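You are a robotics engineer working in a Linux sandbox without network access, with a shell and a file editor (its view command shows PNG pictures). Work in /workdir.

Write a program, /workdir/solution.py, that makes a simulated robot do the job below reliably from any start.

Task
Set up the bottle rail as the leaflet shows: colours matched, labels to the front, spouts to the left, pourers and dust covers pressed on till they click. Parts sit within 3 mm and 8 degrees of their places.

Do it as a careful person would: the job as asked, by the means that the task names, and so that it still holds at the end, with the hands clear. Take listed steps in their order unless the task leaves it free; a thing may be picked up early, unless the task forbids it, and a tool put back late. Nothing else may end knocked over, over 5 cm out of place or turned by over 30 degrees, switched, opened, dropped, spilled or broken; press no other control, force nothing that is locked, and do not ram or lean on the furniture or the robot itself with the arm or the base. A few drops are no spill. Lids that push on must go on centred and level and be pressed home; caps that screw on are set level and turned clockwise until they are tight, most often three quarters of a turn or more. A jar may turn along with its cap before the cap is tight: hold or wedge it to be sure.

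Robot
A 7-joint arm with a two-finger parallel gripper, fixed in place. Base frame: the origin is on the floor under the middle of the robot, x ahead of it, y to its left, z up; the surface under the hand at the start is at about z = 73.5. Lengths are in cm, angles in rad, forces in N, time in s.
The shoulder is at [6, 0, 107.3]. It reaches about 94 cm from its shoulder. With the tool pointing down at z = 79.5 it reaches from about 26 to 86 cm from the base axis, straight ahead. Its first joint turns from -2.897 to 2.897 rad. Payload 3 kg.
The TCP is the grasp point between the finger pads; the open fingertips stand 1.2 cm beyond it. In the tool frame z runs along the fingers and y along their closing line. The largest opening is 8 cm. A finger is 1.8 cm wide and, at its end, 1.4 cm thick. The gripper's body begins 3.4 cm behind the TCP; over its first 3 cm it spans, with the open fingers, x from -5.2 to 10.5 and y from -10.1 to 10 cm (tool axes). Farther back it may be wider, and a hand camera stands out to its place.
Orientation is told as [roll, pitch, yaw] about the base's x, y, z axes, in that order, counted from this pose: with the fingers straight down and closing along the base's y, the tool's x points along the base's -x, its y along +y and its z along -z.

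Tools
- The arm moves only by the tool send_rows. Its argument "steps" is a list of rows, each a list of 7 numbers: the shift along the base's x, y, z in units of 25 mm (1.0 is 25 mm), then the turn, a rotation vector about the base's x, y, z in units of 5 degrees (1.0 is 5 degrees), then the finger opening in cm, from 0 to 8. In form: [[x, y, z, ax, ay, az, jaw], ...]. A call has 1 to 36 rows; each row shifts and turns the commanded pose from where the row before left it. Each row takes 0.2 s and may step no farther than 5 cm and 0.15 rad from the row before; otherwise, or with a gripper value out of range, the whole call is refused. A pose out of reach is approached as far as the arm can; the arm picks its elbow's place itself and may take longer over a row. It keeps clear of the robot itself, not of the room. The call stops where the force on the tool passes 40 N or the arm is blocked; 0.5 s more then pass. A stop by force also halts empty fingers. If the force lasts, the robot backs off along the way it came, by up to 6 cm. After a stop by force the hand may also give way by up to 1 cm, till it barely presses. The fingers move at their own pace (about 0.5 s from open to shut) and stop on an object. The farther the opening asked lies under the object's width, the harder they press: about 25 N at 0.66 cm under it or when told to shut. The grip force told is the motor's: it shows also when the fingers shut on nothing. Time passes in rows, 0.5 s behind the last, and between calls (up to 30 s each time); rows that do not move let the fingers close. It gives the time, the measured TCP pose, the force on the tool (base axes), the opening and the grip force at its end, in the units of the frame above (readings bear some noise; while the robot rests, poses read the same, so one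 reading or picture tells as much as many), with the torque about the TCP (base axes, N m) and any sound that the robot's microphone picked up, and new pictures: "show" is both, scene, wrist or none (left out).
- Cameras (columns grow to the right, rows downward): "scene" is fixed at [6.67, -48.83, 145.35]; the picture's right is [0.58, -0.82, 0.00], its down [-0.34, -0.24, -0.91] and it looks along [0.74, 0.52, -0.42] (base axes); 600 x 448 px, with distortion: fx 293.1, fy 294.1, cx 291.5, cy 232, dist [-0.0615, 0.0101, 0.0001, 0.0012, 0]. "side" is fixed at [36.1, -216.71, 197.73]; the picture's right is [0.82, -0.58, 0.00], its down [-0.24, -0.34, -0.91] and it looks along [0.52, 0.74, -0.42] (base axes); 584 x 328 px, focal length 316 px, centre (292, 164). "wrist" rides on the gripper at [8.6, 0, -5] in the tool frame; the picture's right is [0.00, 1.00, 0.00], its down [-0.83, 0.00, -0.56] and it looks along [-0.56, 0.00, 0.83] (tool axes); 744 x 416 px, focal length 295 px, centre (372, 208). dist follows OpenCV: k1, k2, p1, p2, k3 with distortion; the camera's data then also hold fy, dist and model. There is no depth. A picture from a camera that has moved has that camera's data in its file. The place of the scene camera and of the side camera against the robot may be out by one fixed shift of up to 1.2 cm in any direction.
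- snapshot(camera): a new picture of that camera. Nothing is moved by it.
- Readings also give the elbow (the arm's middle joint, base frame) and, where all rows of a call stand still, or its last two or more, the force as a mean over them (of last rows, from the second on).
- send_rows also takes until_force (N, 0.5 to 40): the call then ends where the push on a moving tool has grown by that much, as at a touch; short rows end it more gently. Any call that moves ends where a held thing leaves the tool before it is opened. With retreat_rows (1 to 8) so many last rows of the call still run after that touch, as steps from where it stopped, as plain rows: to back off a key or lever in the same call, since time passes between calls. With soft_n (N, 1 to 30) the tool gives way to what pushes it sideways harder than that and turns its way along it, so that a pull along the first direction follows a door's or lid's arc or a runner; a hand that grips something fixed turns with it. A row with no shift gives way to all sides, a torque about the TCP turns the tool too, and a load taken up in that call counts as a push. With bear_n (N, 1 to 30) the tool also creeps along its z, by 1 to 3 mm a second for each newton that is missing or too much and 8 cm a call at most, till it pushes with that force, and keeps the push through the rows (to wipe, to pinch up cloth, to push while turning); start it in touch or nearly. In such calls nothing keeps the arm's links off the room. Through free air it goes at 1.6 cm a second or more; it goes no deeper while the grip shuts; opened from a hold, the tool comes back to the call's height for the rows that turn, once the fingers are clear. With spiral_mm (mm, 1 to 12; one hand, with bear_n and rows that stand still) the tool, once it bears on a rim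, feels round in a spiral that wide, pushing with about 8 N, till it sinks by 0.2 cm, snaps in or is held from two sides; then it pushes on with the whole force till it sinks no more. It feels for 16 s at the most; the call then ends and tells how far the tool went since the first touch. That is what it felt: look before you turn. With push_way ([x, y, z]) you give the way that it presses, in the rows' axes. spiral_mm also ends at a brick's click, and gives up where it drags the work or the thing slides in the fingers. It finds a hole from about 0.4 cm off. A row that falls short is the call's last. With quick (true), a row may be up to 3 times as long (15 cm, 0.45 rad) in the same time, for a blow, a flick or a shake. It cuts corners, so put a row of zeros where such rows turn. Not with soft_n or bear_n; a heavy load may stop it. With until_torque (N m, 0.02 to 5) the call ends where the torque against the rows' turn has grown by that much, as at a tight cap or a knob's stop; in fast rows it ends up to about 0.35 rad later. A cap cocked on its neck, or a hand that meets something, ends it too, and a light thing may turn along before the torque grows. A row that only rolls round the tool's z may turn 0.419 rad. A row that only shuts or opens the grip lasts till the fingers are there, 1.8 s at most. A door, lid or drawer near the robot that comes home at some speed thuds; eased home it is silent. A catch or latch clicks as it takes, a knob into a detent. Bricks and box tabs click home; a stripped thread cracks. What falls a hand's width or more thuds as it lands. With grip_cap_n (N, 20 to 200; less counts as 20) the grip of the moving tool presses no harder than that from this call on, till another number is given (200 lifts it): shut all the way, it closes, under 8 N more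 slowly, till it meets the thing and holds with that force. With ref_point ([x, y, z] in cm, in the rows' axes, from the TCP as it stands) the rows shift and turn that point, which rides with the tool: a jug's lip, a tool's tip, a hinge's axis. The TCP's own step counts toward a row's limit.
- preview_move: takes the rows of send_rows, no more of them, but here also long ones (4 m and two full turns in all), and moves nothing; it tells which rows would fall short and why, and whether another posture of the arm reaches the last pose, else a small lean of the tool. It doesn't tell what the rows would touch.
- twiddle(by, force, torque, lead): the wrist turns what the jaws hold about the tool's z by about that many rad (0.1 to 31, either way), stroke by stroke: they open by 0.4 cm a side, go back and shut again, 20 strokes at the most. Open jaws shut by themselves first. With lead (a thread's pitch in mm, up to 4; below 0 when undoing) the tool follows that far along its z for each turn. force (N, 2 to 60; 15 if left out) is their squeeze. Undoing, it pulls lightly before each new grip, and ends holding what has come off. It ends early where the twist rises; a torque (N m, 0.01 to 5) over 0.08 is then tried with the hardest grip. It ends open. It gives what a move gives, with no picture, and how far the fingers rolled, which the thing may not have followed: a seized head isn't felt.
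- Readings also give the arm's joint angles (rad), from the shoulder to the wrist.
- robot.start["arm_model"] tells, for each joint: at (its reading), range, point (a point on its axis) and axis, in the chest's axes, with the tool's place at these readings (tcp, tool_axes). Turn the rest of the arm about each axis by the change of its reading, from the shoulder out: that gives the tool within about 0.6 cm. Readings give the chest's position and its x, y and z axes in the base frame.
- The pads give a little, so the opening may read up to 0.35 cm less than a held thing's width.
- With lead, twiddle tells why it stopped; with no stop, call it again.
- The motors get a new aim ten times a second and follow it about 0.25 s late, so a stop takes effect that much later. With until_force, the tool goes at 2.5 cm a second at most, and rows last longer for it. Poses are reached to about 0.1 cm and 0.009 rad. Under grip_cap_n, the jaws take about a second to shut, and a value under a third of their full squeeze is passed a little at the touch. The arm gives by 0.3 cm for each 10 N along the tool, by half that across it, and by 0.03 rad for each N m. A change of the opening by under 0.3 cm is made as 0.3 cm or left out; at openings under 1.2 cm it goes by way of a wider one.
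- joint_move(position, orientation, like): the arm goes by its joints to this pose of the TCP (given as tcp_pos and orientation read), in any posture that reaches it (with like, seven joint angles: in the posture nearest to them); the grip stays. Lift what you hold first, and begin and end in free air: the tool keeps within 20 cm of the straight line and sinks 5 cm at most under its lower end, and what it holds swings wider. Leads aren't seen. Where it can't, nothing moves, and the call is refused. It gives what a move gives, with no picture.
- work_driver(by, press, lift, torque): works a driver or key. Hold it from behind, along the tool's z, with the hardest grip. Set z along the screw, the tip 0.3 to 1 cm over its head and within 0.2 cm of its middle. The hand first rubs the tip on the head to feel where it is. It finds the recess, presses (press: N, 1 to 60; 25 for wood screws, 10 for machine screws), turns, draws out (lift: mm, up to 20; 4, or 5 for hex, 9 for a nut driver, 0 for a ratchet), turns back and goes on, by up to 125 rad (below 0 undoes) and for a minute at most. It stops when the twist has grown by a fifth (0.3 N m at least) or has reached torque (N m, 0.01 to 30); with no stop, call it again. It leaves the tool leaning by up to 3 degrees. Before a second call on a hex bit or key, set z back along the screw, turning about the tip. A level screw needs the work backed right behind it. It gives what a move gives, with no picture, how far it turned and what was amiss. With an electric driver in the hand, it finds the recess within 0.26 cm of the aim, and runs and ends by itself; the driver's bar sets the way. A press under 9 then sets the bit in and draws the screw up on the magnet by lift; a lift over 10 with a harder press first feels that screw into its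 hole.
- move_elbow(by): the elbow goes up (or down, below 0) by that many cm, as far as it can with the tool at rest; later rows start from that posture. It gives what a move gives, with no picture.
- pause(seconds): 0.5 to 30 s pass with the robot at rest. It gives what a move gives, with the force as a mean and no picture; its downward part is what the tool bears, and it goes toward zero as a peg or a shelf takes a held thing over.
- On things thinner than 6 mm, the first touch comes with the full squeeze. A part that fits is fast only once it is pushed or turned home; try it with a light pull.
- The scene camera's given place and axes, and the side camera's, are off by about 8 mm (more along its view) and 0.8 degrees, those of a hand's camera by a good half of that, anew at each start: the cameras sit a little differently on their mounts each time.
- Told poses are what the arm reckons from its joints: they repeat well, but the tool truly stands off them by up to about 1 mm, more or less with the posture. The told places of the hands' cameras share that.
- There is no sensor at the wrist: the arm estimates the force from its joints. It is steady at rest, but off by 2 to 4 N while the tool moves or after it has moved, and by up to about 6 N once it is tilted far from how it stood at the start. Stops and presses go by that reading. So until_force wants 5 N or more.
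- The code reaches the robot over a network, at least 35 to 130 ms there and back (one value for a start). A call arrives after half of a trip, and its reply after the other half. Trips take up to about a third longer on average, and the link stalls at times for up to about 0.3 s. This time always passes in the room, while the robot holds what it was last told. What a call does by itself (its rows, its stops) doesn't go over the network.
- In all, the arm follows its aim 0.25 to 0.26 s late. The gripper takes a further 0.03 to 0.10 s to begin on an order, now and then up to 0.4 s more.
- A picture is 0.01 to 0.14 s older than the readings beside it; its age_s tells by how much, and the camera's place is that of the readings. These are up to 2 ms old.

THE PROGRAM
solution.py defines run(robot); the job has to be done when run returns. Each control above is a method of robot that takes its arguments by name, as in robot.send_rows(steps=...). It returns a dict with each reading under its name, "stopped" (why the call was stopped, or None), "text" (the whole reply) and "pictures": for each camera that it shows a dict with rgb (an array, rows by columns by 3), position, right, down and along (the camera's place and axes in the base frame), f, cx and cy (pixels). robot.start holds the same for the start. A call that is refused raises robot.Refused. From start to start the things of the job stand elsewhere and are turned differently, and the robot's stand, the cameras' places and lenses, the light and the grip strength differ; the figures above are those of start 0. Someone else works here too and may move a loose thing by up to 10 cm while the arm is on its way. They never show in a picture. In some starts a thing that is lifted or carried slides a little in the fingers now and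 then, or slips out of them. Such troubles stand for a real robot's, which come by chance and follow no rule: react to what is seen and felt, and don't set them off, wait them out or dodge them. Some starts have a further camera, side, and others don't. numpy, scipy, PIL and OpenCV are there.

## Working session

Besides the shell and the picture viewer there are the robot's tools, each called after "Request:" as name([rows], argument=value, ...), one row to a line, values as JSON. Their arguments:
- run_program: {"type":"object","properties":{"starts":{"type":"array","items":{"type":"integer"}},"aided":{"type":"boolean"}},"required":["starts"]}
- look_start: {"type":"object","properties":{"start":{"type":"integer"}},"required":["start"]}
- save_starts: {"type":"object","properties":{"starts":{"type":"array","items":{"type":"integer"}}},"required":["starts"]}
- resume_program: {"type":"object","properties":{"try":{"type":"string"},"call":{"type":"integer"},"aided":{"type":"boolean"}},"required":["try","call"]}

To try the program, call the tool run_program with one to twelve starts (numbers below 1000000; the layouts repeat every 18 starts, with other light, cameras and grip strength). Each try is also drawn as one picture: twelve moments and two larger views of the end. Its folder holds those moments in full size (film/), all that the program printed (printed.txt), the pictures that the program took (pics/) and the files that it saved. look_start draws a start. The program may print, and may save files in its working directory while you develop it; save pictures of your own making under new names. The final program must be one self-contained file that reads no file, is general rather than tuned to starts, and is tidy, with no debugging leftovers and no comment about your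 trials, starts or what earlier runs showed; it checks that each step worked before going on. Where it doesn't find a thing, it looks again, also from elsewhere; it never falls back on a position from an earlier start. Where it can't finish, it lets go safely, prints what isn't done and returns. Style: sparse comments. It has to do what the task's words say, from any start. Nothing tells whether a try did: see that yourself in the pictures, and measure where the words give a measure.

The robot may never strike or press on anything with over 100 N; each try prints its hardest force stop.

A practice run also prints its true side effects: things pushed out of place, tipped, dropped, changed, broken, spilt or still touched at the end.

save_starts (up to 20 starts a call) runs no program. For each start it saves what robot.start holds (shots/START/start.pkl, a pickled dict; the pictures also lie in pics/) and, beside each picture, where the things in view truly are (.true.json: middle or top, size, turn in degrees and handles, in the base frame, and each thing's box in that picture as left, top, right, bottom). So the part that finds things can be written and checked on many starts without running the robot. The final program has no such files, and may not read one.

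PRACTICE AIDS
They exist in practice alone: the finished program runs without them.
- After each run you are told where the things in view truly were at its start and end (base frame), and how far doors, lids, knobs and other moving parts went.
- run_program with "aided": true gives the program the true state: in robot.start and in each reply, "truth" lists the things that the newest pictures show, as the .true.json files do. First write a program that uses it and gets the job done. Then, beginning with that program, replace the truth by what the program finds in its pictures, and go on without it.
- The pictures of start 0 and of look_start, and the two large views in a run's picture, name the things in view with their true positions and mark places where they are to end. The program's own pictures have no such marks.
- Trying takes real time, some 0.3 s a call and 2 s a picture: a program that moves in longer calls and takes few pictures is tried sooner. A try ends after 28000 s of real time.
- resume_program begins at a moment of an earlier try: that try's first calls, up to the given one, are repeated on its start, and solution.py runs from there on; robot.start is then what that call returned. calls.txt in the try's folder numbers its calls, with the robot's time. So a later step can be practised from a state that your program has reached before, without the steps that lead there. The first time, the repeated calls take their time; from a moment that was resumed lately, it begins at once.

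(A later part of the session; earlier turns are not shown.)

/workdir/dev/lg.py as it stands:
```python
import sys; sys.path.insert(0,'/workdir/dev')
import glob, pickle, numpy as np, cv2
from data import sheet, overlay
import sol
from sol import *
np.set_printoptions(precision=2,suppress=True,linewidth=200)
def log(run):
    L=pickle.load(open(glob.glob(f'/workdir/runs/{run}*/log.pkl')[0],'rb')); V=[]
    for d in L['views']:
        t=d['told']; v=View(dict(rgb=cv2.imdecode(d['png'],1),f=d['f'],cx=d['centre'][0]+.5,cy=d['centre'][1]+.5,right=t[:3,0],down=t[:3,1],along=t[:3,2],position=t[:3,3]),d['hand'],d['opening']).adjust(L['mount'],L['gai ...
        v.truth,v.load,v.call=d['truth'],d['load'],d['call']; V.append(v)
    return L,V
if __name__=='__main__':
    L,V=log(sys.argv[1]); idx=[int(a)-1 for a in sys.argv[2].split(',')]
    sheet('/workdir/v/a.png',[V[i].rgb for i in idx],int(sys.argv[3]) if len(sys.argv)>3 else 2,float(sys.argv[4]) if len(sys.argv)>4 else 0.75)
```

```bash
cd /workdir; cat runs/016*/log.txt | cut -c1-200 | sed 's/  */ /g'; python3 dev/lg.py 016 3,7,11,13,14,15 3 0.65
```

```text
[4 v2] inspect blue pourer [53.29 58.54 76.02] -165L m0.63 err [0.04 0.04 0.02] tilt 90
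[13 v3] 2.6 [53.44 58. 78.59] o 2.26 F [-1.5 1.5 -2.9] ([51.8, 58.1, 76.0], 105.0, 90, [74.0, 78.0])
[15 v4] 2.4 [53.41 58.08 78.4 ] o 2.26 F [-1.6 1.3 -1.7] ([51.8, 58.3, 76.0], 105.0, 90, [73.9, 78.2])
[17 v5] 2.3 [53.42 58.07 78.23] o 2.26 F [-1. 2.4 -1.7] ([51.7, 58.5, 76.0], 105.0, 90, [73.7, 78.2])
[19 v6] 2.2 [53.4 58.08 78.21] o 2.26 F [-0.9 2.2 -1. ] ([51.7, 58.5, 76.0], 105.0, 90, [73.7, 78.2])
[21 v7] 2.1 [53.42 58.07 78.12] o 2.26 F [-1. 1.8 -0.1] ([51.7, 58.5, 76.0], 106.0, 91, [73.7, 78.2])
[23 v8] 2.0 [53.35 58.15 78.08] o 2.26 F [-1.1 1.2 1.7] ([51.6, 58.6, 75.9], 106.0, 92, [73.6, 78.3])
[25 v9] 1.9 [53.44 58.18 78.05] o 2.29 F [-1.7 1. 5.7] ([51.7, 58.6, 75.9], 105.0, 91, [73.7, 78.2])
[27 v10] 1.8 [53.37 58.16 78.03] o 2.29 F [-3. -0.5 9.3] ([51.6, 58.6, 75.9], 107.0, 93, [73.5, 78.3])
[29 v11] 1.7 [53.42 58.22 77.99] o 2.32 F [-3.5 -0.8 12.3] ([51.7, 58.7, 75.9], 103.0, 92, [73.6, 78.3])
[31 v12] back [53.37 58.04 77.99] o 2.29 F [-2.4 1.5 4.5] ([51.7, 58.5, 75.9], 106.0, 92, [73.6, 78.3])
[36 v13] shut [53.47 58.12 78.29] o 0.9 F [-1.4 0.5 2.4] ([52.0, 58.7, 75.8], 114.0, 99, [73.1, 78.5])
[38 v14] up [53.43 58.17 81.16] o 0.9 F [-1.6 1.3 -1.7] ([51.9, 58.8, 78.6], 114.0, 99, [75.9, 81.4])
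[40 v15] moved [56.4 46.13 81.15] o 0.9 F [-1.2 1.5 -1.3] ([54.9, 46.7, 78.6], 116.0, 99, [75.9, 81.4])
[42 v16] moved [59.46 58.1 81.06] o 0.9 F [-1. 1.4 -0.5] ([58.0, 58.7, 78.5], 115.0, 99, [75.8, 81.3])
[43 v16] ! send_rows stopped in row 5: the held thing left the tool; the commanded pose is now the measured one [] None [62.37, 46.15, 81.14] F [-2.2, 1.7, -2.6] o 0.0
[44 v17] moved [62.37 46.15 81.14] o 0.0 F [-2.2 1.7 -2.6] ([60.7, 48.2, 76.0], 102.0, 90, [74.3, 77.7])
[45 v17] ! send_rows ['out of reach, approached as far as the arm can'] None [65.12, 57.23, 81.14] F [-1.5, 0.8, 0.0] o 0.0
[46 v18] moved [65.12 57.23 81.14] o 0.0 F [-1.5 0.8 0. ] ([60.7, 48.2, 76.0], 102.0, 90, [74.4, 77.6])
[46 v18] cpu 1
```

View /workdir/v/a.png

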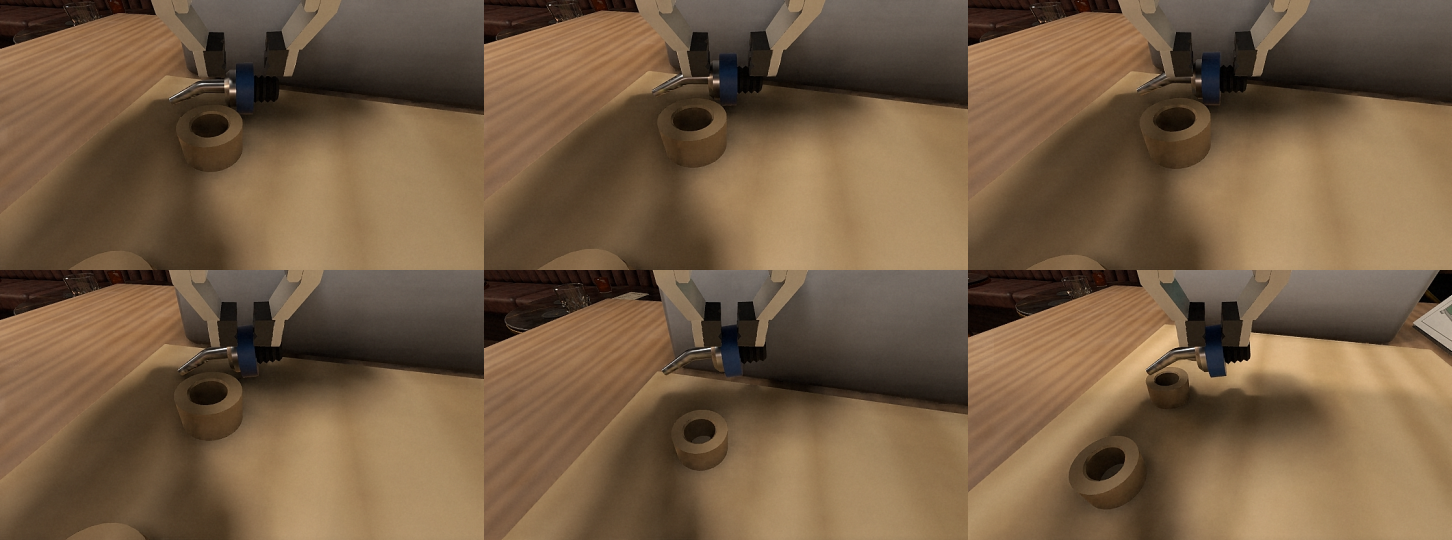

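```bash
cd /workdir; wc -l src/*.py; cat src/a_geom.py src/b_view.py
```

```text
   66 src/a_geom.py
  127 src/b_view.py
  174 src/c_fit.py
  173 src/d_find.py
  111 src/e_arm.py
  131 src/f_plan.py
  340 src/g_job.py
 1122 total
"""Sets up the bottle rail: bottles, neck rings, pourers, dust covers. Lengths in cm, angles in degrees."""
import collections
import itertools
import math

import cv2
import numpy as np
from scipy.optimize import least_squares
from scipy.spatial.transform import Rotation as Rot

X, Y, Z = np.eye(3)
DOWN = np.diag([-1.0, 1.0, -1.0])
SHOULDER = np.array([6.0, 0.0, 107.3])
UPPER_ARM, FOREARM, WRIST_OFFSET, FLANGE = 32.66, 39.28, 8.8, 20.7
CAMERA, CAMERA_WAY = np.array([8.6, 0.0, -5.0]), np.array([-0.56, 0.0, 0.83])
COLOURS = ('green', 'red', 'blue', 'yellow')


# ---------------------------------------------------------------- geometry

def spin(axis, angle):
    return Rot.from_rotvec(np.multiply(axis, angle), degrees=True).as_matrix()


def tool(yaw=0.0, pitch=0.0, roll=0.0):
    """Hand orientation. At yaw 0 the camera looks along +x; pitch swings the fingers that way."""
    return spin(Z, yaw) @ spin(Y, -pitch) @ spin(X, roll) @ DOWN


def pose(p, R=None):
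    T = np.eye(4)
    T[:3, 3] = p
    if R is not None:
        T[:3, :3] = R
    return T


def place(T, points):
    return np.asarray(points, float) @ T[:3, :3].T + T[:3, 3]


def wrap(angle, middle=0.0):
    return (angle - middle + 180) % 360 - 180 + middle


def heading(v):
    return math.degrees(math.atan2(v[1], v[0]))


def norm(v):
    return np.linalg.norm(v, axis=-1)


def ramp(x, low, high):
    return np.clip((x - low) / (high - low), 0, 1)


def corners(xs, ys, zs):
    return np.array(list(itertools.product(xs, ys, zs)), float)


def lying(direction):
    """Orientation whose z axis lies level and points in that direction."""
    return spin(Z, direction) @ spin(Y, 90)


# ---------------------------------------------------------------- pictures

BOARD_TINT = np.array([0.11, 0.0, -0.21], np.float32)
USUAL_GAINS = np.array([0.92, 1.0, 1.13], np.float32)
# hue round the board's own colour, its spread, and the saturation at which the tone begins and is full
TONES = {'red': (0, 40, 0.2, 0.6), 'blue': (118, 35, 0.32, 0.54), 'green': (200, 42, 0.15, 0.45),
         'yellow': (267, 26, 0.16, 0.5), 'grey': (120, 40, 0.07, 0.2)}


class View:
    """A wrist picture with its camera."""

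    def __init__(self, picture, hand, opening):
        self.rgb = picture['rgb']
        self.hand, self.opening = hand, opening
        self.f = picture['f']
        self.centre = np.array([picture['cx'], picture['cy']]) - 0.5
        self.size = np.array(self.rgb.shape[1::-1])
        u, _, vt = np.linalg.svd(np.array([picture['right'], picture['down'], picture['along']], float).T)
        self.told = pose(picture['position'], u @ vt)
        self.adjust(np.zeros(6), USUAL_GAINS)

    def adjust(self, mount, gains):
        T = self.told @ pose(mount[3:], Rot.from_rotvec(mount[:3]).as_matrix())
        self.o, self.A, self.gains, self.maps = T[:3, 3], T[:3, :3], gains, {}
        return self

    def px(self, points):
        q = (np.asarray(points, float) - self.o) @ self.A
        return q[..., :2] / np.maximum(q[..., 2:], 0.1) * self.f + self.centre

    def rays(self, uv):
        uv = (np.asarray(uv, float) - self.centre) / self.f
        d = uv @ self.A[:, :2].T + self.A[:, 2]
        return d / norm(d)[..., None]

    def on_plane(self, uv, z):
        d = self.rays(uv)
        return self.o + d * (z - self.o[2]) / np.minimum(d[..., 2:], -1e-3)

    def sample(self, name, uv):
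        uv = np.asarray(uv, np.float32)
        grid = uv if uv.ndim == 3 else uv.reshape(-1, 1, 2)
        out = cv2.remap(self.map(name), grid, None, cv2.INTER_LINEAR)
        return out.reshape(uv.shape[:-1] + out.shape[2:])

    def sees(self, points):
        return self.sample('open', self.px(points).clip(-9, 9999)) > 0.99

    def map(self, name):
        if name not in self.maps:
            self.maps[name] = self.make(name).astype(np.float32)
        return self.maps[name]

    def make(self, name):
        if name == 'image':
            return cv2.GaussianBlur(self.rgb.astype(np.float32), (0, 0), 0.6)
        if name == 'log':
            return np.log(self.map('image') * self.gains + 5)
        if name == 'open':
            mask = np.zeros(self.rgb.shape[:2], np.uint8)
            mask[2:-2, 2:-2] = 1
            w = self.opening / 2
            tip = corners((-1.0, 1.05), (w - 0.1, w + 1.65), (-0.7, 1.3))
            shank = np.r_[corners((-1.1, 1.1), (w + 0.7, w + 1.7), (-0.5,)),
                          corners((-1.4, 1.4), (w + 1.3, w + 3.8), (-3.6,))]
            for part, side in itertools.product((tip, shank), (1, -1)):
                uv = self.px(place(self.hand, part * [1, side, 1]))
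                cv2.fillConvexPoly(mask, cv2.convexHull(uv.round().astype(np.int32)), 0)
            return mask
        L = self.map('log')
        if name == 'dark':
            light = L.max(2)
            around = cv2.morphologyEx(light, cv2.MORPH_CLOSE, np.ones((25, 25), np.uint8))
            return ramp(around - light, 0.2, 0.8)
        if name == 'busy':
            dv, du = np.gradient(cv2.GaussianBlur(L, (0, 0), 0.6), axis=(0, 1))
            return ramp(np.sqrt((du * du + dv * dv).mean(2)), 0.012, 0.06)
        u, v = L[..., 0] - L[..., 1] - BOARD_TINT[0], L[..., 2] - L[..., 1] - BOARD_TINT[2]
        hue, spread, low, high = TONES[name]
        off = abs(wrap(np.degrees(np.arctan2(v, u)) - hue))
        return ramp(np.hypot(u, v), low, high) * ramp(off, spread + 6, spread - 6)


def calibrate(views):
    """Turn and shift of the camera on its mount, from features that the views share."""
    sift = cv2.SIFT_create(contrastThreshold=0.015, enable_precise_upscale=True)
    features = []
    for view in views:
        keys, codes = sift.detectAndCompute(cv2.cvtColor(view.rgb, cv2.COLOR_RGB2GRAY),
                                            view.map('open').astype(np.uint8))
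        if len(keys) > 20:
            features.append((view, view.rays([k.pt for k in keys]) @ view.A,
                             np.sqrt(codes / codes.sum(1, keepdims=True))))
    told = np.array([view.told for view, _, _ in features])
    pairs = []
    for (i, (_, a, code_a)), (j, (_, b, code_b)) in itertools.combinations(enumerate(features), 2):
        if norm(told[i, :3, 3] - told[j, :3, 3]) > 4:
            pairs += [(i, j, *a[m.queryIdx], *b[m.trainIdx]) for m, n in cv2.BFMatcher().knnMatch(code_a, code_b, k=2)
                      if m.distance < 0.75 * n.distance]

    def meet(mount, pairs):
        T = told @ pose(mount[3:], Rot.from_rotvec(mount[:3]).as_matrix())
        Ta, Tb = T[pairs[:, 0].astype(int)], T[pairs[:, 1].astype(int)]
        a = np.einsum('nij,nj->ni', Ta[:, :3, :3], pairs[:, 2:5])
        b = np.einsum('nij,nj->ni', Tb[:, :3, :3], pairs[:, 5:8])
        base = Tb[:, :3, 3] - Ta[:, :3, 3]
        n, ta, tb = np.cross(a, b), np.cross(base, a), np.cross(base, b)
        miss = views[0].f * (base * n).sum(1) / np.hypot(norm(ta), norm(tb))
        return miss, np.minimum((ta * n).sum(1), (tb * n).sum(1)) / ((n * n).sum(1) + 1e-12)

    mount, pairs = np.zeros(6), np.array(pairs).reshape(-1, 8)
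    miss, depth = meet(mount, pairs)
    pairs = pairs[(abs(miss) < 25) & (depth > 12) & (depth < 80)]
    key = (pairs[:, 0] * len(views) + pairs[:, 1]).astype(int)
    count = np.bincount(key)[key]
    pairs, weight = pairs[count >= 6], np.minimum(1, np.sqrt(30 / count[count >= 6]))
    if len(pairs) < 100:
        return mount, 0
    for scale in (3, 1, 0.3):
        def residual(mount):
            miss = meet(mount, pairs)[0] / scale
            return weight * np.sign(miss) * np.sqrt(np.log1p(miss ** 2))
        mount = least_squares(residual, mount, x_scale=[0.01] * 3 + [1] * 3).x
    return mount, int((abs(meet(mount, pairs)[0]) < 1).sum())
```

```bash
cd /workdir; cat src/c_fit.py src/d_find.py
```

```text
# ---------------------------------------------------------------- shapes and their fit to pictures

PITCH = 7.0
BOTTLE_HEIGHT, POCKET_FLOOR, RAIL_HEIGHT, RING_SEAT = 16.5, 0.5, 4.6, 13.4
LABEL = dict(r=2.7, low=4.85, high=10.0, half=74.5)
SPOUT = np.array([(-0.24, 0, 1.3, 0.4), (-0.24, 0, 2.71, 0.4), (0.74, 0, 4.9, 0.28)])  # foot, knee, tip; radius last
TAG = dict(front=3.3, low=1.1, high=4.15, half=2.9)


class Shape:
    """Surfaces of revolution, each from (r, z) to (r, z), with the tone it shows (or None)."""

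    def __init__(self):
        self.faces, self.box = [], np.zeros((0, 3))

    def turned(self, tone, *profile):
        for (r0, z0), (r1, z1) in zip(profile, profile[1:]):
            self.faces.append((tone, r0, z0, r1, z1, np.zeros(3), None))
            r = max(r0, r1)
            self.box = np.r_[self.box, corners((-r, r), (-r, r), (z0, z1))]
        return self

    def patch(self, tone, r, low, high, half, axis=(0, 0, 0)):
        """Part of a cylinder that faces +x and shows from outside only."""
        self.faces.append((tone, r, low, r, high, np.array(axis, float), math.cos(math.radians(half))))
        a = math.radians(half)
        self.box = np.r_[self.box, corners((r * math.cos(a), r), (-r * math.sin(a), r * math.sin(a)), (low, high)) + axis]
        return self

    def cast(self, origin, rays):
        """Distance along each ray to the first face, and that face's number (-1 for none)."""
        depth, face = np.full(len(rays), np.inf), np.full(len(rays), -1)
        dx, dy, dz = rays.T
        for i, (_, r0, z0, r1, z1, axis, cos) in enumerate(self.faces):
            ox, oy, oz = origin - axis
            if z0 == z1:
                t = (z0 - oz) / (dz + 1e-12)
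                hits = [(t, abs(np.hypot(ox + t * dx, oy + t * dy) - (r0 + r1) / 2) <= abs(r1 - r0) / 2)]
            else:
                slope = (r1 - r0) / (z1 - z0)
                r, dr = r0 + slope * (oz - z0), slope * dz
                a, b = dx * dx + dy * dy - dr * dr + 1e-12, ox * dx + oy * dy - r * dr
                square = b * b - a * (ox * ox + oy * oy - r * r)
                root, hits = np.sqrt(abs(square)), []
                for t in ((-b - root) / a, (-b + root) / a)[:1 if cos else 2]:
                    ok = (square > 0) & (abs(oz + t * dz - (z0 + z1) / 2) <= abs(z1 - z0) / 2)
                    hits.append((t, ok & (ox + t * dx >= r0 * cos) if cos else ok))
            for t, ok in hits:
                ok = ok & (t > 0) & (t < depth)
                depth[ok], face[ok] = t[ok], i
        return depth, face


def rail_shape(order):
    """Origin under the rail's middle; its tags face +x and count as patches of very wide cylinders."""
    shape, r = Shape(), 400.0
    for i, colour in enumerate(order):
        shape.patch(colour, r, TAG['low'], TAG['high'], math.degrees(TAG['half'] / r),
                    (TAG['front'] - r, (i - 1.5) * PITCH, 0))
    return shape


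def bottle_shape(colour):
    """Origin under the bottle; the label faces +x."""
    return Shape().patch(colour, **LABEL)


def ring_shape(colour):
    return Shape().turned(colour, (1.5, -0.6), (2.08, -0.6), (2.08, 0.6), (1.5, 0.6), (1.5, -0.6))


def pourer_shape(colour, cork=None):
    """Origin in the collar's middle; the spout rises along +z and bends toward +x."""
    return (Shape().turned(cork, (0, -2.1), (0.85, -2.1), (0.85, -0.52))
            .turned(colour, (0.85, -0.52), (1.57, -0.52), (1.57, 0.48), (1.15, 0.48))
            .turned(None, (1.15, 0.48), (1.15, 0.8), (0.9, 1.1), (0.38, 1.1), (0.36, 2.6)))


def cover_shape(wall=None, top='grey', rim='dark'):
    """Origin in the middle of the open end."""
    return (Shape().turned(rim, (1.35, 0), (1.53, 0), (1.53, 0.5), (1.4, 0.5))
            .turned(wall, (1.4, 0.5), (1.4, 4.85), (1.22, 5.1)).turned(top, (1.22, 5.1), (0, 5.1)))


def outline(shape, T, view):
    """Per tone: points on the edges that the shape should show, their pixels and outward normals."""
    box = view.px(place(T, shape.box))
    low, high = np.maximum(box.min(0) - 4, 0), np.minimum(box.max(0) + 4, view.size - 1)
    if (high - low).min() < 8:
        return
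    step = max(1.2, math.sqrt((high - low).prod()) / 50)
    grid = np.stack(np.meshgrid(*(np.arange(a, b, step) for a, b in zip(low, high))), -1)
    origin = (view.o - T[:3, 3]) @ T[:3, :3]
    tones = [face[0] for face in shape.faces] + [None]

    def cast(uv):
        return shape.cast(origin, view.rays(uv) @ T[:3, :3])

    faces = cast(grid.reshape(-1, 2))[1].reshape(grid.shape[:2])
    for tone in sorted(set(tones) - {None}):
        own = np.array([t == tone for t in tones])
        mask = own[faces]
        ends = [(grid[a][mask[a] & ~mask[b]], grid[b][mask[a] & ~mask[b]])
                for s, t in ((np.s_[1:], np.s_[:-1]), (np.s_[:, 1:], np.s_[:, :-1])) for a, b in ((s, t), (t, s))]
        inner, outer = (np.concatenate(e) for e in zip(*ends))
        if not len(inner):
            continue
        for _ in range(3):
            middle = (inner + outer) / 2
            within = own[cast(middle)[1]][:, None]
            inner, outer = np.where(within, middle, inner), np.where(within, outer, middle)
        uv = (inner + outer) / 2
        depth = cast(np.r_[inner, outer])[0].reshape(2, -1).min(0)
        soft = cv2.GaussianBlur(mask.astype(np.float32), (0, 0), 1.2)
        slope = np.dstack(np.gradient(soft)[::-1])
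        normal = -cv2.remap(slope, ((uv - low) / step).astype(np.float32)[:, None], None, cv2.INTER_LINEAR)[:, 0]
        ok = (norm(normal) > 0.03) & (view.sample('open', uv) > 0.99)
        if ok.any():
            yield tone, (view.o + view.rays(uv) * depth[:, None])[ok], uv[ok], normal[ok] / norm(normal[ok])[:, None]


def find_edges(view, tone, uv, normal, reach):
    """How far along each normal the tone ends, in pixels, and how clearly."""
    s = np.arange(-reach - 2, reach + 2.1, 0.5)
    line = uv[:, None] + s[:, None] * normal[:, None]
    total = np.cumsum(view.sample(tone, line), 1)
    drop = (2 * total[:, 4:-4] - total[:, :-8] - total[:, 8:]) / 4
    s = s[4:-4] + 0.25
    best = (drop * (1 - 0.4 * (s / (reach + 1)) ** 2)).argmax(1)
    shift, clear = s[best], drop[np.arange(len(uv)), best]
    if reach <= 3:
        s = np.arange(-2.5, 2.6, 0.5)
        colours = view.sample('image', uv[:, None] + (shift[:, None] + s)[..., None] * normal[:, None])
        span = colours[:, :1] - colours[:, -1:]
        steps = np.maximum(-(np.diff(colours, axis=1) * span).sum(2), 0) ** 2 + 1e-6
        shift = shift + (steps * (s[1:] - 0.25)).sum(1) / steps.sum(1)
    return shift, clear


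def fit(shape, T, views, freedom, reaches=(6, 4, 3, 2), frame=None):
    """Moves the shape onto its edges in the views. freedom: spread of shift and turn, in the frame if given.
    Gives the pose and, for each view, how many edge points were expected and how many were met."""
    spread = np.r_[freedom[:3], np.radians(freedom[3:])]
    moved, counts = np.zeros(6), np.zeros((len(views), 2))
    for reach in reaches:
        axes, pivot = (np.eye(3), T[:3, 3]) if frame is None else (frame[:3, :3], frame[:3, 3])
        rows = []
        for i, view in enumerate(views):
            for tone, points, uv, normal in outline(shape, T, view):
                shift, clear = find_edges(view, tone, uv, normal, reach)
                q = (points - view.o) @ view.A
                g = np.c_[normal, -(normal * q[:, :2]).sum(1) / q[:, 2]] * view.f / q[:, 2:] @ view.A.T
                rows.append(np.c_[g @ axes, np.cross(points - pivot, g) @ axes, shift, clear, np.full(len(g), i)])
        if not rows:
            return T, counts * 0
        rows = np.concatenate(rows)
        J, shift, trust = rows[:, :6] * spread, rows[:, 6], ramp(rows[:, 7], 0.1, 0.5)
        x = np.zeros(6)
        for scale in np.geomspace(reach, reach / 4, 5):
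            w = 0.1 * trust / (1 + ((shift - J @ x) / scale) ** 2) ** 2
            x = np.linalg.solve(J.T * w @ J + np.eye(6), J.T * w @ shift - moved)
        moved += x
        turn = Rot.from_rotvec(axes @ (x * spread)[3:]).as_matrix()
        T = pose(pivot + axes @ (x * spread)[:3] - turn @ pivot, turn) @ T
        met = (abs(shift - J @ x) < max(1.2, reach / 4)) & (trust > 0.4)
        which = rows[:, 8].astype(int)
        counts = np.c_[np.bincount(which, minlength=len(views)), np.bincount(which, met, len(views))]
    return T, counts


def merit(counts):
    return counts[:, 1].sum() / (counts[:, 0].sum() + 25)


# ---------------------------------------------------------------- finding things

SLIDE, SLIDE_TURN = (1, 1, 0, 0, 0, 0), (1, 1, 0, 0, 0, 25)
COLLAR_STANDING, COLLAR_LYING = 2.3, 1.6
WIDE = (12, 8, 5, 3, 2)


class Thing:
    def __init__(self, kind, colour, T, counts=np.zeros((1, 2))):
        self.kind, self.colour, self.T = kind, colour, T
        self.score = merit(counts)
        self.support = counts[:, 1].sum() - 0.3 * counts[:, 0].sum()

    def __str__(self):
        return f'{self.colour} {self.kind}' if self.colour else self.kind

    @property
    def p(self):
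        return self.T[:3, 3]

    @property
    def upright(self):
        return self.T[2, 2] > 0.7

    @property
    def shape(self):
        if self.kind == 'pourer':
            return pourer_shape(self.colour, None if self.upright else 'dark')
        if self.kind == 'cover':
            return cover_shape() if self.upright else cover_shape('grey', None)
        return {'bottle': bottle_shape, 'ring': ring_shape}[self.kind](self.colour)

    @property
    def middle(self):
        return place(self.T, self.shape.box.mean(0))

    def refit(self, views, reaches=(6, 4, 3, 2), freedom=None):
        freedom = freedom or (SLIDE_TURN if self.kind == 'bottle' or not self.upright else SLIDE)
        T, counts = fit(self.shape, self.T, views, freedom, reaches)
        return Thing(self.kind, self.colour, T, counts)


def blobs(view, tone, z, least=0.8, most=45):
    """Middles of the patches of that tone, taken to lie at height z; sizes in cm2."""
    mask = cv2.morphologyEx(((view.map(tone) > 0.5) * view.map('open')).astype(np.uint8), cv2.MORPH_CLOSE, np.ones((5, 5)))
    _, _, stats, middles = cv2.connectedComponentsWithStats(mask)
    points = view.on_plane(middles[1:], z)
    depth = (points - view.o) @ view.A[:, 2]
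    area = stats[1:, cv2.CC_STAT_AREA] * (depth / view.f) ** 2
    return points[(area > least) & (area < most) & (stats[1:, cv2.CC_STAT_AREA] > 25) & (norm(points - view.o) < 48)]


def seeds(views, tone, z, within, gap=1.5, **sizes):
    groups = []
    for point in (p for view in views for p in blobs(view, tone, z, **sizes) if within(p)):
        near = [g for g in groups if norm(np.mean(g, 0) - point) < gap]
        if near:
            near[0].append(point)
        else:
            groups.append([point])
    return [np.mean(g, 0) for g in groups]


def nearest(views, point, count):
    seeing = [v for v in views if v.sees(point + corners((-1, 1), (-1, 1), (0,))).mean() > 0.7]
    return sorted(seeing, key=lambda v: norm(v.o - point))[:count]


def settle(guesses, views, count=4, keep=3):
    """Fits a few guesses at one thing roughly, the best of them finely, and gives the winner."""
    views = nearest(views, np.mean([g.middle for g in guesses], 0), count)
    rough = sorted((g.refit(views, WIDE[:2]) for g in guesses), key=lambda g: -g.support)
    return max((g.refit(views, WIDE[1:]) for g in rough[:keep]), key=lambda g: g.support)


def find_rail(views, floor):
    """The rail's pose, the order of its tags, and the score."""
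    best = None, None, 0.0
    for view in views:
        for tags in itertools.product(*(blobs(view, c, floor + 2.6, least=2.5) for c in COLOURS)):
            order = np.argsort([-p[1] for p in tags])
            tags = np.array(tags)[order]
            along = (tags[3] - tags[0]) / 3
            if abs(norm(along) - PITCH) < 1.0 and norm(np.diff(tags, axis=0) - along).max() < 1.2:
                R = spin(Z, heading(along) - 90)
                names = [COLOURS[i] for i in order]
                T = pose([*(tags.mean(0) - TAG['front'] * R[:, 0])[:2], floor], R)
                T, counts = fit(rail_shape(names), T, [view], (1, 1, 1, 0, 0, 5), WIDE)
                if merit(counts) > best[2]:
                    best = T, names, merit(counts)
    return best


def find_bottle(views, colour, floor, within):
    found = []
    for p in seeds(views, colour, floor + 7.4, within, gap=2.5, least=2):
        guesses = [Thing('bottle', colour, pose([*(p - 2.3 * spin(Z, a)[:, 0])[:2], floor], spin(Z, a)))
                   for a in range(0, 360, 45)]
        found.append(settle(guesses, views, 5))
    return max((t for t in found if within(t.p) and t.score > 0.3), key=lambda t: t.support, default=None)


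def find_small(views, colour, floor, within):
    """The ring and the pourer of one colour, each None if not seen."""
    found = []
    for p in seeds(views, colour, floor + 1.4, within):
        ring = settle([Thing('ring', colour, pose([*p[:2], floor + 0.6]))], views)
        standing = settle([Thing('pourer', colour, pose([*p[:2], floor + COLLAR_STANDING]))], views)
        found += [ring, standing]
        if ring.score < 0.7:
            found.append(settle([Thing('pourer', colour, pose([*p[:2], floor + COLLAR_LYING], lying(a)))
                                 for a in range(0, 360, 45)], views))
    best = {}
    for thing in sorted(found, key=lambda t: -t.score):
        if thing.score > 0.3 and within(thing.p) and all(norm(thing.p - t.p) > 2.5 for t in best.values()):
            best.setdefault(thing.kind, thing)
    return best.get('ring'), best.get('pourer')


def find_covers(views, floor, within):
    found = [settle([Thing('cover', None, pose([*p[:2], floor]))], views)
             for p in seeds(views, 'grey', floor + 4.6, within, gap=1.0, least=2.5)]
    for p in seeds(views, 'grey', floor + 2.0, within, least=4):
        if all(norm(t.p - p) > 3 for t in found if t.score > 0.5):
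            found.append(settle([Thing('cover', None, pose([*(p - 2.8 * spin(Z, a)[:, 0])[:2], floor + 1.52], lying(a)))
                                 for a in range(0, 360, 45)], views))
    covers = []
    for thing in sorted(found, key=lambda t: -t.score):
        if thing.score > 0.3 and within(thing.p) and all(norm(thing.middle - t.middle) > 2.6 for t in covers):
            covers.append(thing)
    return covers


def spout_match(view, p, angles):
    """How well the outline of an upright pourer's spout shows in the view, for each way that it might bend."""
    turns = Rot.from_rotvec(np.outer(angles, Z), degrees=True).as_matrix()
    points = p + np.einsum('aij,nj->ani', turns, SPOUT[:, :3])
    uv, r = view.px(points), (SPOUT[:, 3] * view.f / ((points - view.o) @ view.A[:, 2]))[..., None]
    edges, normals, lengths = [], [], []
    for i, count in enumerate((5, 14)):
        t, step = np.linspace(0.1, 0.95, count)[:, None], uv[:, i + 1, None] - uv[:, i, None]
        along = step / (norm(step)[..., None] + 1e-9)
        across = along[..., ::-1] * [1, -1]
        for side in (across, -across):
            edges.append(uv[:, i, None] + t * step + side * (r[:, i, None] * (1 - t) + r[:, i + 1, None] * t))
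            normals.append(side + 0 * t)
            lengths.append(norm(step) / count + 0 * t[:, 0])
    tube, sight = points[:, 2] - points[:, 1], points[:, 2] - view.o
    flat = (abs((tube * sight).sum(1)) / norm(tube) / norm(sight))[:, None, None]
    a = np.radians([-50, -25, 0, 25, 50])[:, None]
    edges.append(uv[:, 2:] + r[:, 2:] * (flat * np.cos(a) * along + np.sin(a) * across))
    normal = np.cos(a) * along + flat * np.sin(a) * across
    normals.append(normal / norm(normal)[..., None])
    lengths.append(0.6 * r[:, 2] + 0 * a[:, 0])
    edges, normals, lengths = (np.concatenate(parts, 1) for parts in (edges, normals, lengths))
    best = -np.inf
    for shift in itertools.product(np.arange(-1.5, 1.6, 0.5), (-1.5, 0, 1.5)):
        light = [view.sample('log', edges + shift + normals * d) for d in (-1.0, 1.0, 2.0, 4.0)]
        edge, beyond = (np.tanh(norm(light[i] - light[i + 1]) / 0.25) for i in (0, 2))
        match = ((edge - 0.7 * beyond - 0.15) * lengths * view.sample('open', edges)).sum(1) / 100
        best = np.maximum(best, match - 0.015 * norm(shift) ** 2)
    return best


def spout_direction(views, p):
    """Which way the spout of an upright pourer bends, and by how much that beats other ways."""
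    angles = np.arange(0, 360, 2.0)
    score = sum(spout_match(view, p, angles) for view in views)
    off = wrap(angles - angles[score.argmax()])
    weight = np.maximum(score - 0.9 * score.max(), 0) * (abs(off) < 20) + 1e-9
    return angles[score.argmax()] + weight @ off / weight.sum(), score.max() - score[abs(off) > 25].max()
```

```bash
cd /workdir; cat src/e_arm.py src/f_plan.py
```

```text
# ---------------------------------------------------------------- the arm

class Trouble(Exception):
    """A step went wrong; a fresh look and another go may cure it."""


def raised(T, by):
    return pose(T[:3, 3] + by * Z, T[:3, :3])


def lean_and_yaw(T):
    """Splits a hand orientation; the yaw is counted so that it never passes the last joint's stop."""
    axis = np.cross(-Z, T[:3, 2])
    lean = axis / (norm(axis) + 1e-12) * math.degrees(math.atan2(norm(axis), -T[2, 2]))
    yaw = heading((spin(lean, -1) @ T[:3, :3] @ DOWN)[:, 0])
    return lean, wrap(yaw, heading(T[:3, 3] - SHOULDER) + 45)


def line(a, b, step=4.0):
    """Poses from a (left out) to b, one for each row."""
    (lean_a, yaw_a), (lean_b, yaw_b) = lean_and_yaw(a), lean_and_yaw(b)
    shift, lean, yaw = b[:3, 3] - a[:3, 3], lean_b - lean_a, yaw_b - yaw_a
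    n = math.ceil(max(1, norm(shift) / step, math.hypot(norm(lean), yaw) / 7))
    return [pose(a[:3, 3] + shift * t, spin(lean_a + lean * t, 1) @ tool(yaw_a + yaw * t))
            for t in np.arange(1, n + 1) / n]


def wrist_of(T):
    """Where the wrist joint is for this hand pose, seen from the shoulder."""
    flange = T[:3, 3] - FLANGE * T[:3, 2] - SHOULDER
    across = flange - (flange @ T[:3, 2]) * T[:3, 2]
    return flange - WRIST_OFFSET * across / norm(across)


def in_reach(T, spare=0.1):
    """Rough test of the arm's stretch and of the stops of its wrist joints."""
    wrist = wrist_of(T)
    span, out = norm(wrist), np.r_[wrist[:2], 0] / norm(wrist[:2])
    if not 22 < span < UPPER_ARM + FOREARM - spare:
        return False
    forearm = math.asin(wrist[2] / span) - math.acos((FOREARM ** 2 + span ** 2 - UPPER_ARM ** 2) / (2 * FOREARM * span))
    bend = math.degrees(forearm - math.atan2(T[2, 2], T[:3, 2] @ out))
    return bend > -14 and -110 < lean_and_yaw(T)[1] - heading(T[:3, 3] - SHOULDER) < 198


def drawn_in(T):
    """The pose, brought nearer to the robot if it would stretch the arm."""
    out = (T[:3, 3] - SHOULDER) * [1, 1, 0]
    excess = norm(wrist_of(T)) - (UPPER_ARM + FOREARM - 1.5)
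    return pose(T[:3, 3] - 1.15 * max(excess, 0) * out / norm(out), T[:3, :3])


class Arm:
    def __init__(self, robot):
        self.robot, self.jaw, self.clicked = robot, 8.0, False
        self.mount, self.gains = np.zeros(6), USUAL_GAINS
        self.read(robot.start)

    def read(self, reply):
        self.T = pose(reply['tcp_pos'], Rot.from_euler('xyz', reply['orientation']).as_matrix() @ DOWN)
        self.opening, self.force = reply['opening'], np.array(reply['wrist_force'])
        self.clicked |= any(word in str(reply.get('heard')) for word in ('snap', 'click'))

    def rows(self, poses):
        return [[*map(float, (b[:3, 3] - a[:3, 3]) / 2.5),
                 *map(float, Rot.from_matrix(b[:3, :3] @ a[:3, :3].T).as_rotvec(degrees=True) / 5), float(self.jaw)]
                for a, b in zip([self.T] + poses, poses)]

    def follow(self, poses, **options):
        """Sends the poses as rows; False if the arm was stopped on the way."""
        rows = self.rows(poses)
        for i in range(0, len(rows), 36):
            reply = self.robot.send_rows(steps=rows[i:i + 36], **options)
            self.read(reply)
            if reply['stopped'] or any(key.startswith('out of reach') for key in reply):
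                return False
        return True

    def go(self, poses):
        if not self.follow(poses):
            raise Trouble('the arm was stopped on its way')

    def move(self, T):
        self.go(line(self.T, T) + [T])

    def exactly(self, T):
        for _ in range(3):
            self.move(T)
            if norm(self.T[:3, 3] - T[:3, 3]) < 0.04 and abs(self.T - T)[:3, :3].max() < 0.004:
                break

    def feel(self, T, force=6.0, step=0.3):
        """Goes toward T; True if it touched something first."""
        return not self.follow(line(self.T, T, step), until_force=force)

    def grip(self, opening):
        self.jaw = min(max(opening, 0.0), 8.0)
        self.follow([self.T])

    def look(self):
        picture = self.robot.snapshot(camera='wrist')['pictures']['wrist']
        return View(picture, self.T, self.opening).adjust(self.mount, self.gains)

    def can_reach(self, *stops):
        poses = [T for a, b in zip((self.T,) + stops, stops) for T in line(a, b, 40)[3::4] + [b]]
        try:
            return 'every row is in reach' in self.robot.preview_move(steps=self.rows(poses))
        except self.robot.Refused:
            return False


# ---------------------------------------------------------------- room for the hand

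# The work place in the rail's frame. A column is: middle x and y, half sizes x and y, radius round that, top.
BOARD = dict(middle=(-10.3, 0.0), half=(16.5, 43.0), thickness=0.9)
FURNITURE = np.array([(0, 0, 3.4, 14.1, 0, 4.7), (0, 0, 5, 14, 0, 0.4),  # rail
                      (-11.2, 57.5, 15, 12, 0, 8.8), (-11.2, 59, 13, 10, 0, 16),  # tub
                      (-4.3, -53, 8.3, 8.3, 0, 8),  # bin
                      (-20.8, 13, 0, 0, 1.62, 1.8), *((-19.3, y, 0, 0, 1.62, 1.8) for y in (20.5, 28, 35.5))])  # holders
LEAFLET = dict(foot=8.4, slope=0.6, top=26.0)
# Cylinders along each part's axis: from, to, radius.
BULK = {'bottle': ((0, 12.3, 2.7), (12.3, 16.5, 1.35)), 'ring': ((-0.6, 0.6, 2.1),),
        'pourer': ((-2.1, -0.5, 0.9), (-0.5, 0.6, 1.6), (0.6, 2.6, 0.5), (2.6, 5.1, 1.05)), 'cover': ((0, 5.1, 1.55),)}


def balls(radius, xs, ys, zs):
    points = corners(xs, ys, zs)
    return np.c_[points, np.full(len(points), radius)]


HAND_BODY = np.concatenate([
    balls(1.0, (-0.95, 0.95), np.linspace(-8.4, 8.4, 17), (-4.4,)),
    balls(2.1, (0,), np.linspace(-8.1, 8.1, 11), (-6.3, -8.3)), balls(3.1, (0,), (-4, 0, 4), (-8.5,)),
    balls(1.0, (-4.3,), (-1.3, 0, 1.3), (-5.4, -7.1)),
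    balls(1.0, (9.2,), (-1.3, 0, 1.3), (-5.7, -6.6)), balls(1.3, (7.3,), (-1, 1), (-7.1,)), balls(1.6, (4.5,), (0,), (-9,)),
    balls(4.6, (0,), (0,), (-14,)), balls(3.2, (0,), (-6,), (-14,)), balls(6.0, (0,), (0,), (-19, -25))])


def hand_balls(opening):
    w = opening / 2
    finger = np.concatenate([balls(0.15, (-0.75, 0, 0.75), (w + 0.15, w + 0.72, w + 1.3), (1.05, 0)),
                             *(balls(1.0, (0,), (w + 0.9 + 0.5 * k,), (-0.7 - 0.85 * k,)) for k in range(4))])
    return np.r_[finger, finger * [1, -1, 1, 1], HAND_BODY]


def load_balls(kind, held):
    along = [(z, r) for low, high, r in BULK[kind] for inset in [min(0.6 * r, (high - low) / 2)]
             for z in np.linspace(low + inset, high - inset, math.ceil((high - low) / r))]
    return np.array([(*place(held, (0, 0, z)), r) for z, r in along])


class Room:
    """The furniture and the given things as obstacles."""

    def __init__(self, site, things):
        self.into = np.linalg.inv(site)
        columns = []
        for thing in things:
            T = self.into @ thing.T
            level = norm(T[:2, 2])
            for low, high, r in BULK[thing.kind]:
                for z in np.linspace(high, low, math.ceil((high - low) * level / 0.9 + 0.01)):
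                    x, y, top = place(T, (0, 0, z))
                    columns.append((x, y, 0, 0, r, top + r * level))
        self.columns = np.r_[FURNITURE, np.reshape(columns, (-1, 6))]

    def gap(self, hand, body, floor=0.0):
        """Least distance of the balls to anything, for the hand at this pose or anywhere straight above it."""
        P, r = place(self.into @ hand, body[:, :3]), body[:, 3]
        c = self.columns
        side = abs(P[:, None, :2] - c[:, :2]) - c[:, 2:4]
        side = norm(np.maximum(side, 0)) + np.minimum(side.max(2), 0) - c[:, 4]
        over = P[:, 2:] - c[:, 5]
        to_columns = np.hypot(np.maximum(side, 0), np.maximum(over, 0)) + np.minimum(np.maximum(side, over), 0)
        to_leaflet = np.maximum(0.85 * (LEAFLET['foot'] + LEAFLET['slope'] * P[:, 2] - P[:, 0]), P[:, 2] - LEAFLET['top'])
        to_floor = P[:, 2] - floor + 1.0 * (r < 0.2)  # the pads are set close to it on purpose
        return (np.minimum(np.minimum(to_columns.min(1), to_leaflet), to_floor) - r).min()

    def risk(self, hand, opening):
        gap = self.gap(hand, hand_balls(opening)) if in_reach(hand) else -1
        return 4 * max(0.0, 1.3 - gap) ** 2 if gap > 0.15 else math.inf


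# ---------------------------------------------------------------- ways to take a thing

Grasp = collections.namedtuple('Grasp', 'cost hand opening width')
ROUND = range(0, 360, 10)


def strain(hand):
    """Cost of a hand that leans or is turned far from its easy posture."""
    lean, yaw = lean_and_yaw(hand)
    return norm(lean) / 30 + (max(0.0, abs(yaw - heading(hand[:3, 3] - SHOULDER) - 30) - 60) / 100) ** 2


def pad_depth(pitch):
    return 1.2 * math.cos(math.radians(pitch)) + 0.9 * abs(math.sin(math.radians(pitch)))


def upright_grasps(thing):
    front = heading(thing.T[:3, 0])
    if thing.kind == 'ring':
        for yaw, pitch, slack in itertools.product(range(0, 360, 6), (0, 10, -10, 20, -20, 26, 31, -30, -38, -45), (1.4, 0.8)):
            R = tool(yaw, pitch)
            for back in (0.1,) if abs(pitch) < 30 else (0.6, 1.2):
                middle = thing.p - back * np.r_[R[:2, 2], 0] + (pad_depth(pitch) - 0.42) * Z
                yield Grasp(1.4 - slack + back, pose(middle, R), 4.2 + slack, 4.2)
    elif thing.kind == 'pourer':
        for flip, off in itertools.product((0, 180), (0, 10, -10, 20, -20, 35, -35)):
            yield Grasp(abs(off) / 15, pose(place(thing.T, (-0.15, 0, 2.55)), tool(front + flip + off)), 2.6, 0.72)
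    elif thing.kind == 'bottle':
        for off in ROUND:
            yield Grasp(abs(wrap(off)) / 200, pose(thing.p + 14.6 * Z, tool(front + 180 + off)), 5.5, 2.6)
    else:
        for yaw, slack in itertools.product(ROUND, (1.8, 1.0)):
            yield Grasp(1.8 - slack, pose(thing.p + 3.6 * Z, tool(yaw)), 3.0 + slack, 3.0)


def raising_grasps(thing):
    """For a lying thing: the hand leans toward its top, so that it leans the other way once the thing stands."""
    along, width = {'pourer': (0.0, 3.2), 'cover': (3.5, 3.0), 'bottle': (14.6, 2.6)}[thing.kind]
    for pitch, slack in itertools.product((-45, -42), (1.6, 0.9)):
        R = tool(heading(thing.T[:3, 2]), pitch)
        yield Grasp(1.6 - slack, pose(place(thing.T, (0, 0, along)) - 0.35 * R[:, 2], R), width + slack, width)


def shifting_grasps(thing):
    """For a lying thing that is only to be laid down elsewhere."""
    top = heading(thing.T[:3, 2])
    holds = {'pourer': ((0, 3.2, 0), (-1.55, 1.75, 0.6), (2.2, 0.72, 0.8)),
             'cover': ((2.8, 3.0, 0), (4.0, 3.0, 0.3), (1.6, 3.0, 0.3)), 'bottle': ((7, 5.4, 0),)}[thing.kind]
    for flip, pitch in itertools.product((0, 180), (0, 12, -12, 24, -24, -36)):
        for (along, width, cost), off, slack in itertools.product(holds, (0, 15, -15), (1.6, 0.9)):
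            R = tool(top + flip + off, pitch)
            yield Grasp(cost + abs(off) / 20 + 1.6 - slack, pose(place(thing.T, (0, 0, along)) - 0.35 * R[:, 2], R),
                        width + slack + abs(off) / 30, width)
        if thing.kind == 'pourer':  # by the two faces of the collar
            for off in (0, 10, -10):
                R = tool(top + 90 + flip + off, pitch)
                yield Grasp(2 + abs(off) / 15, pose(thing.p - 2.38 * R[:, 2], R), 2.2 + abs(off) / 30, 1.04)
```

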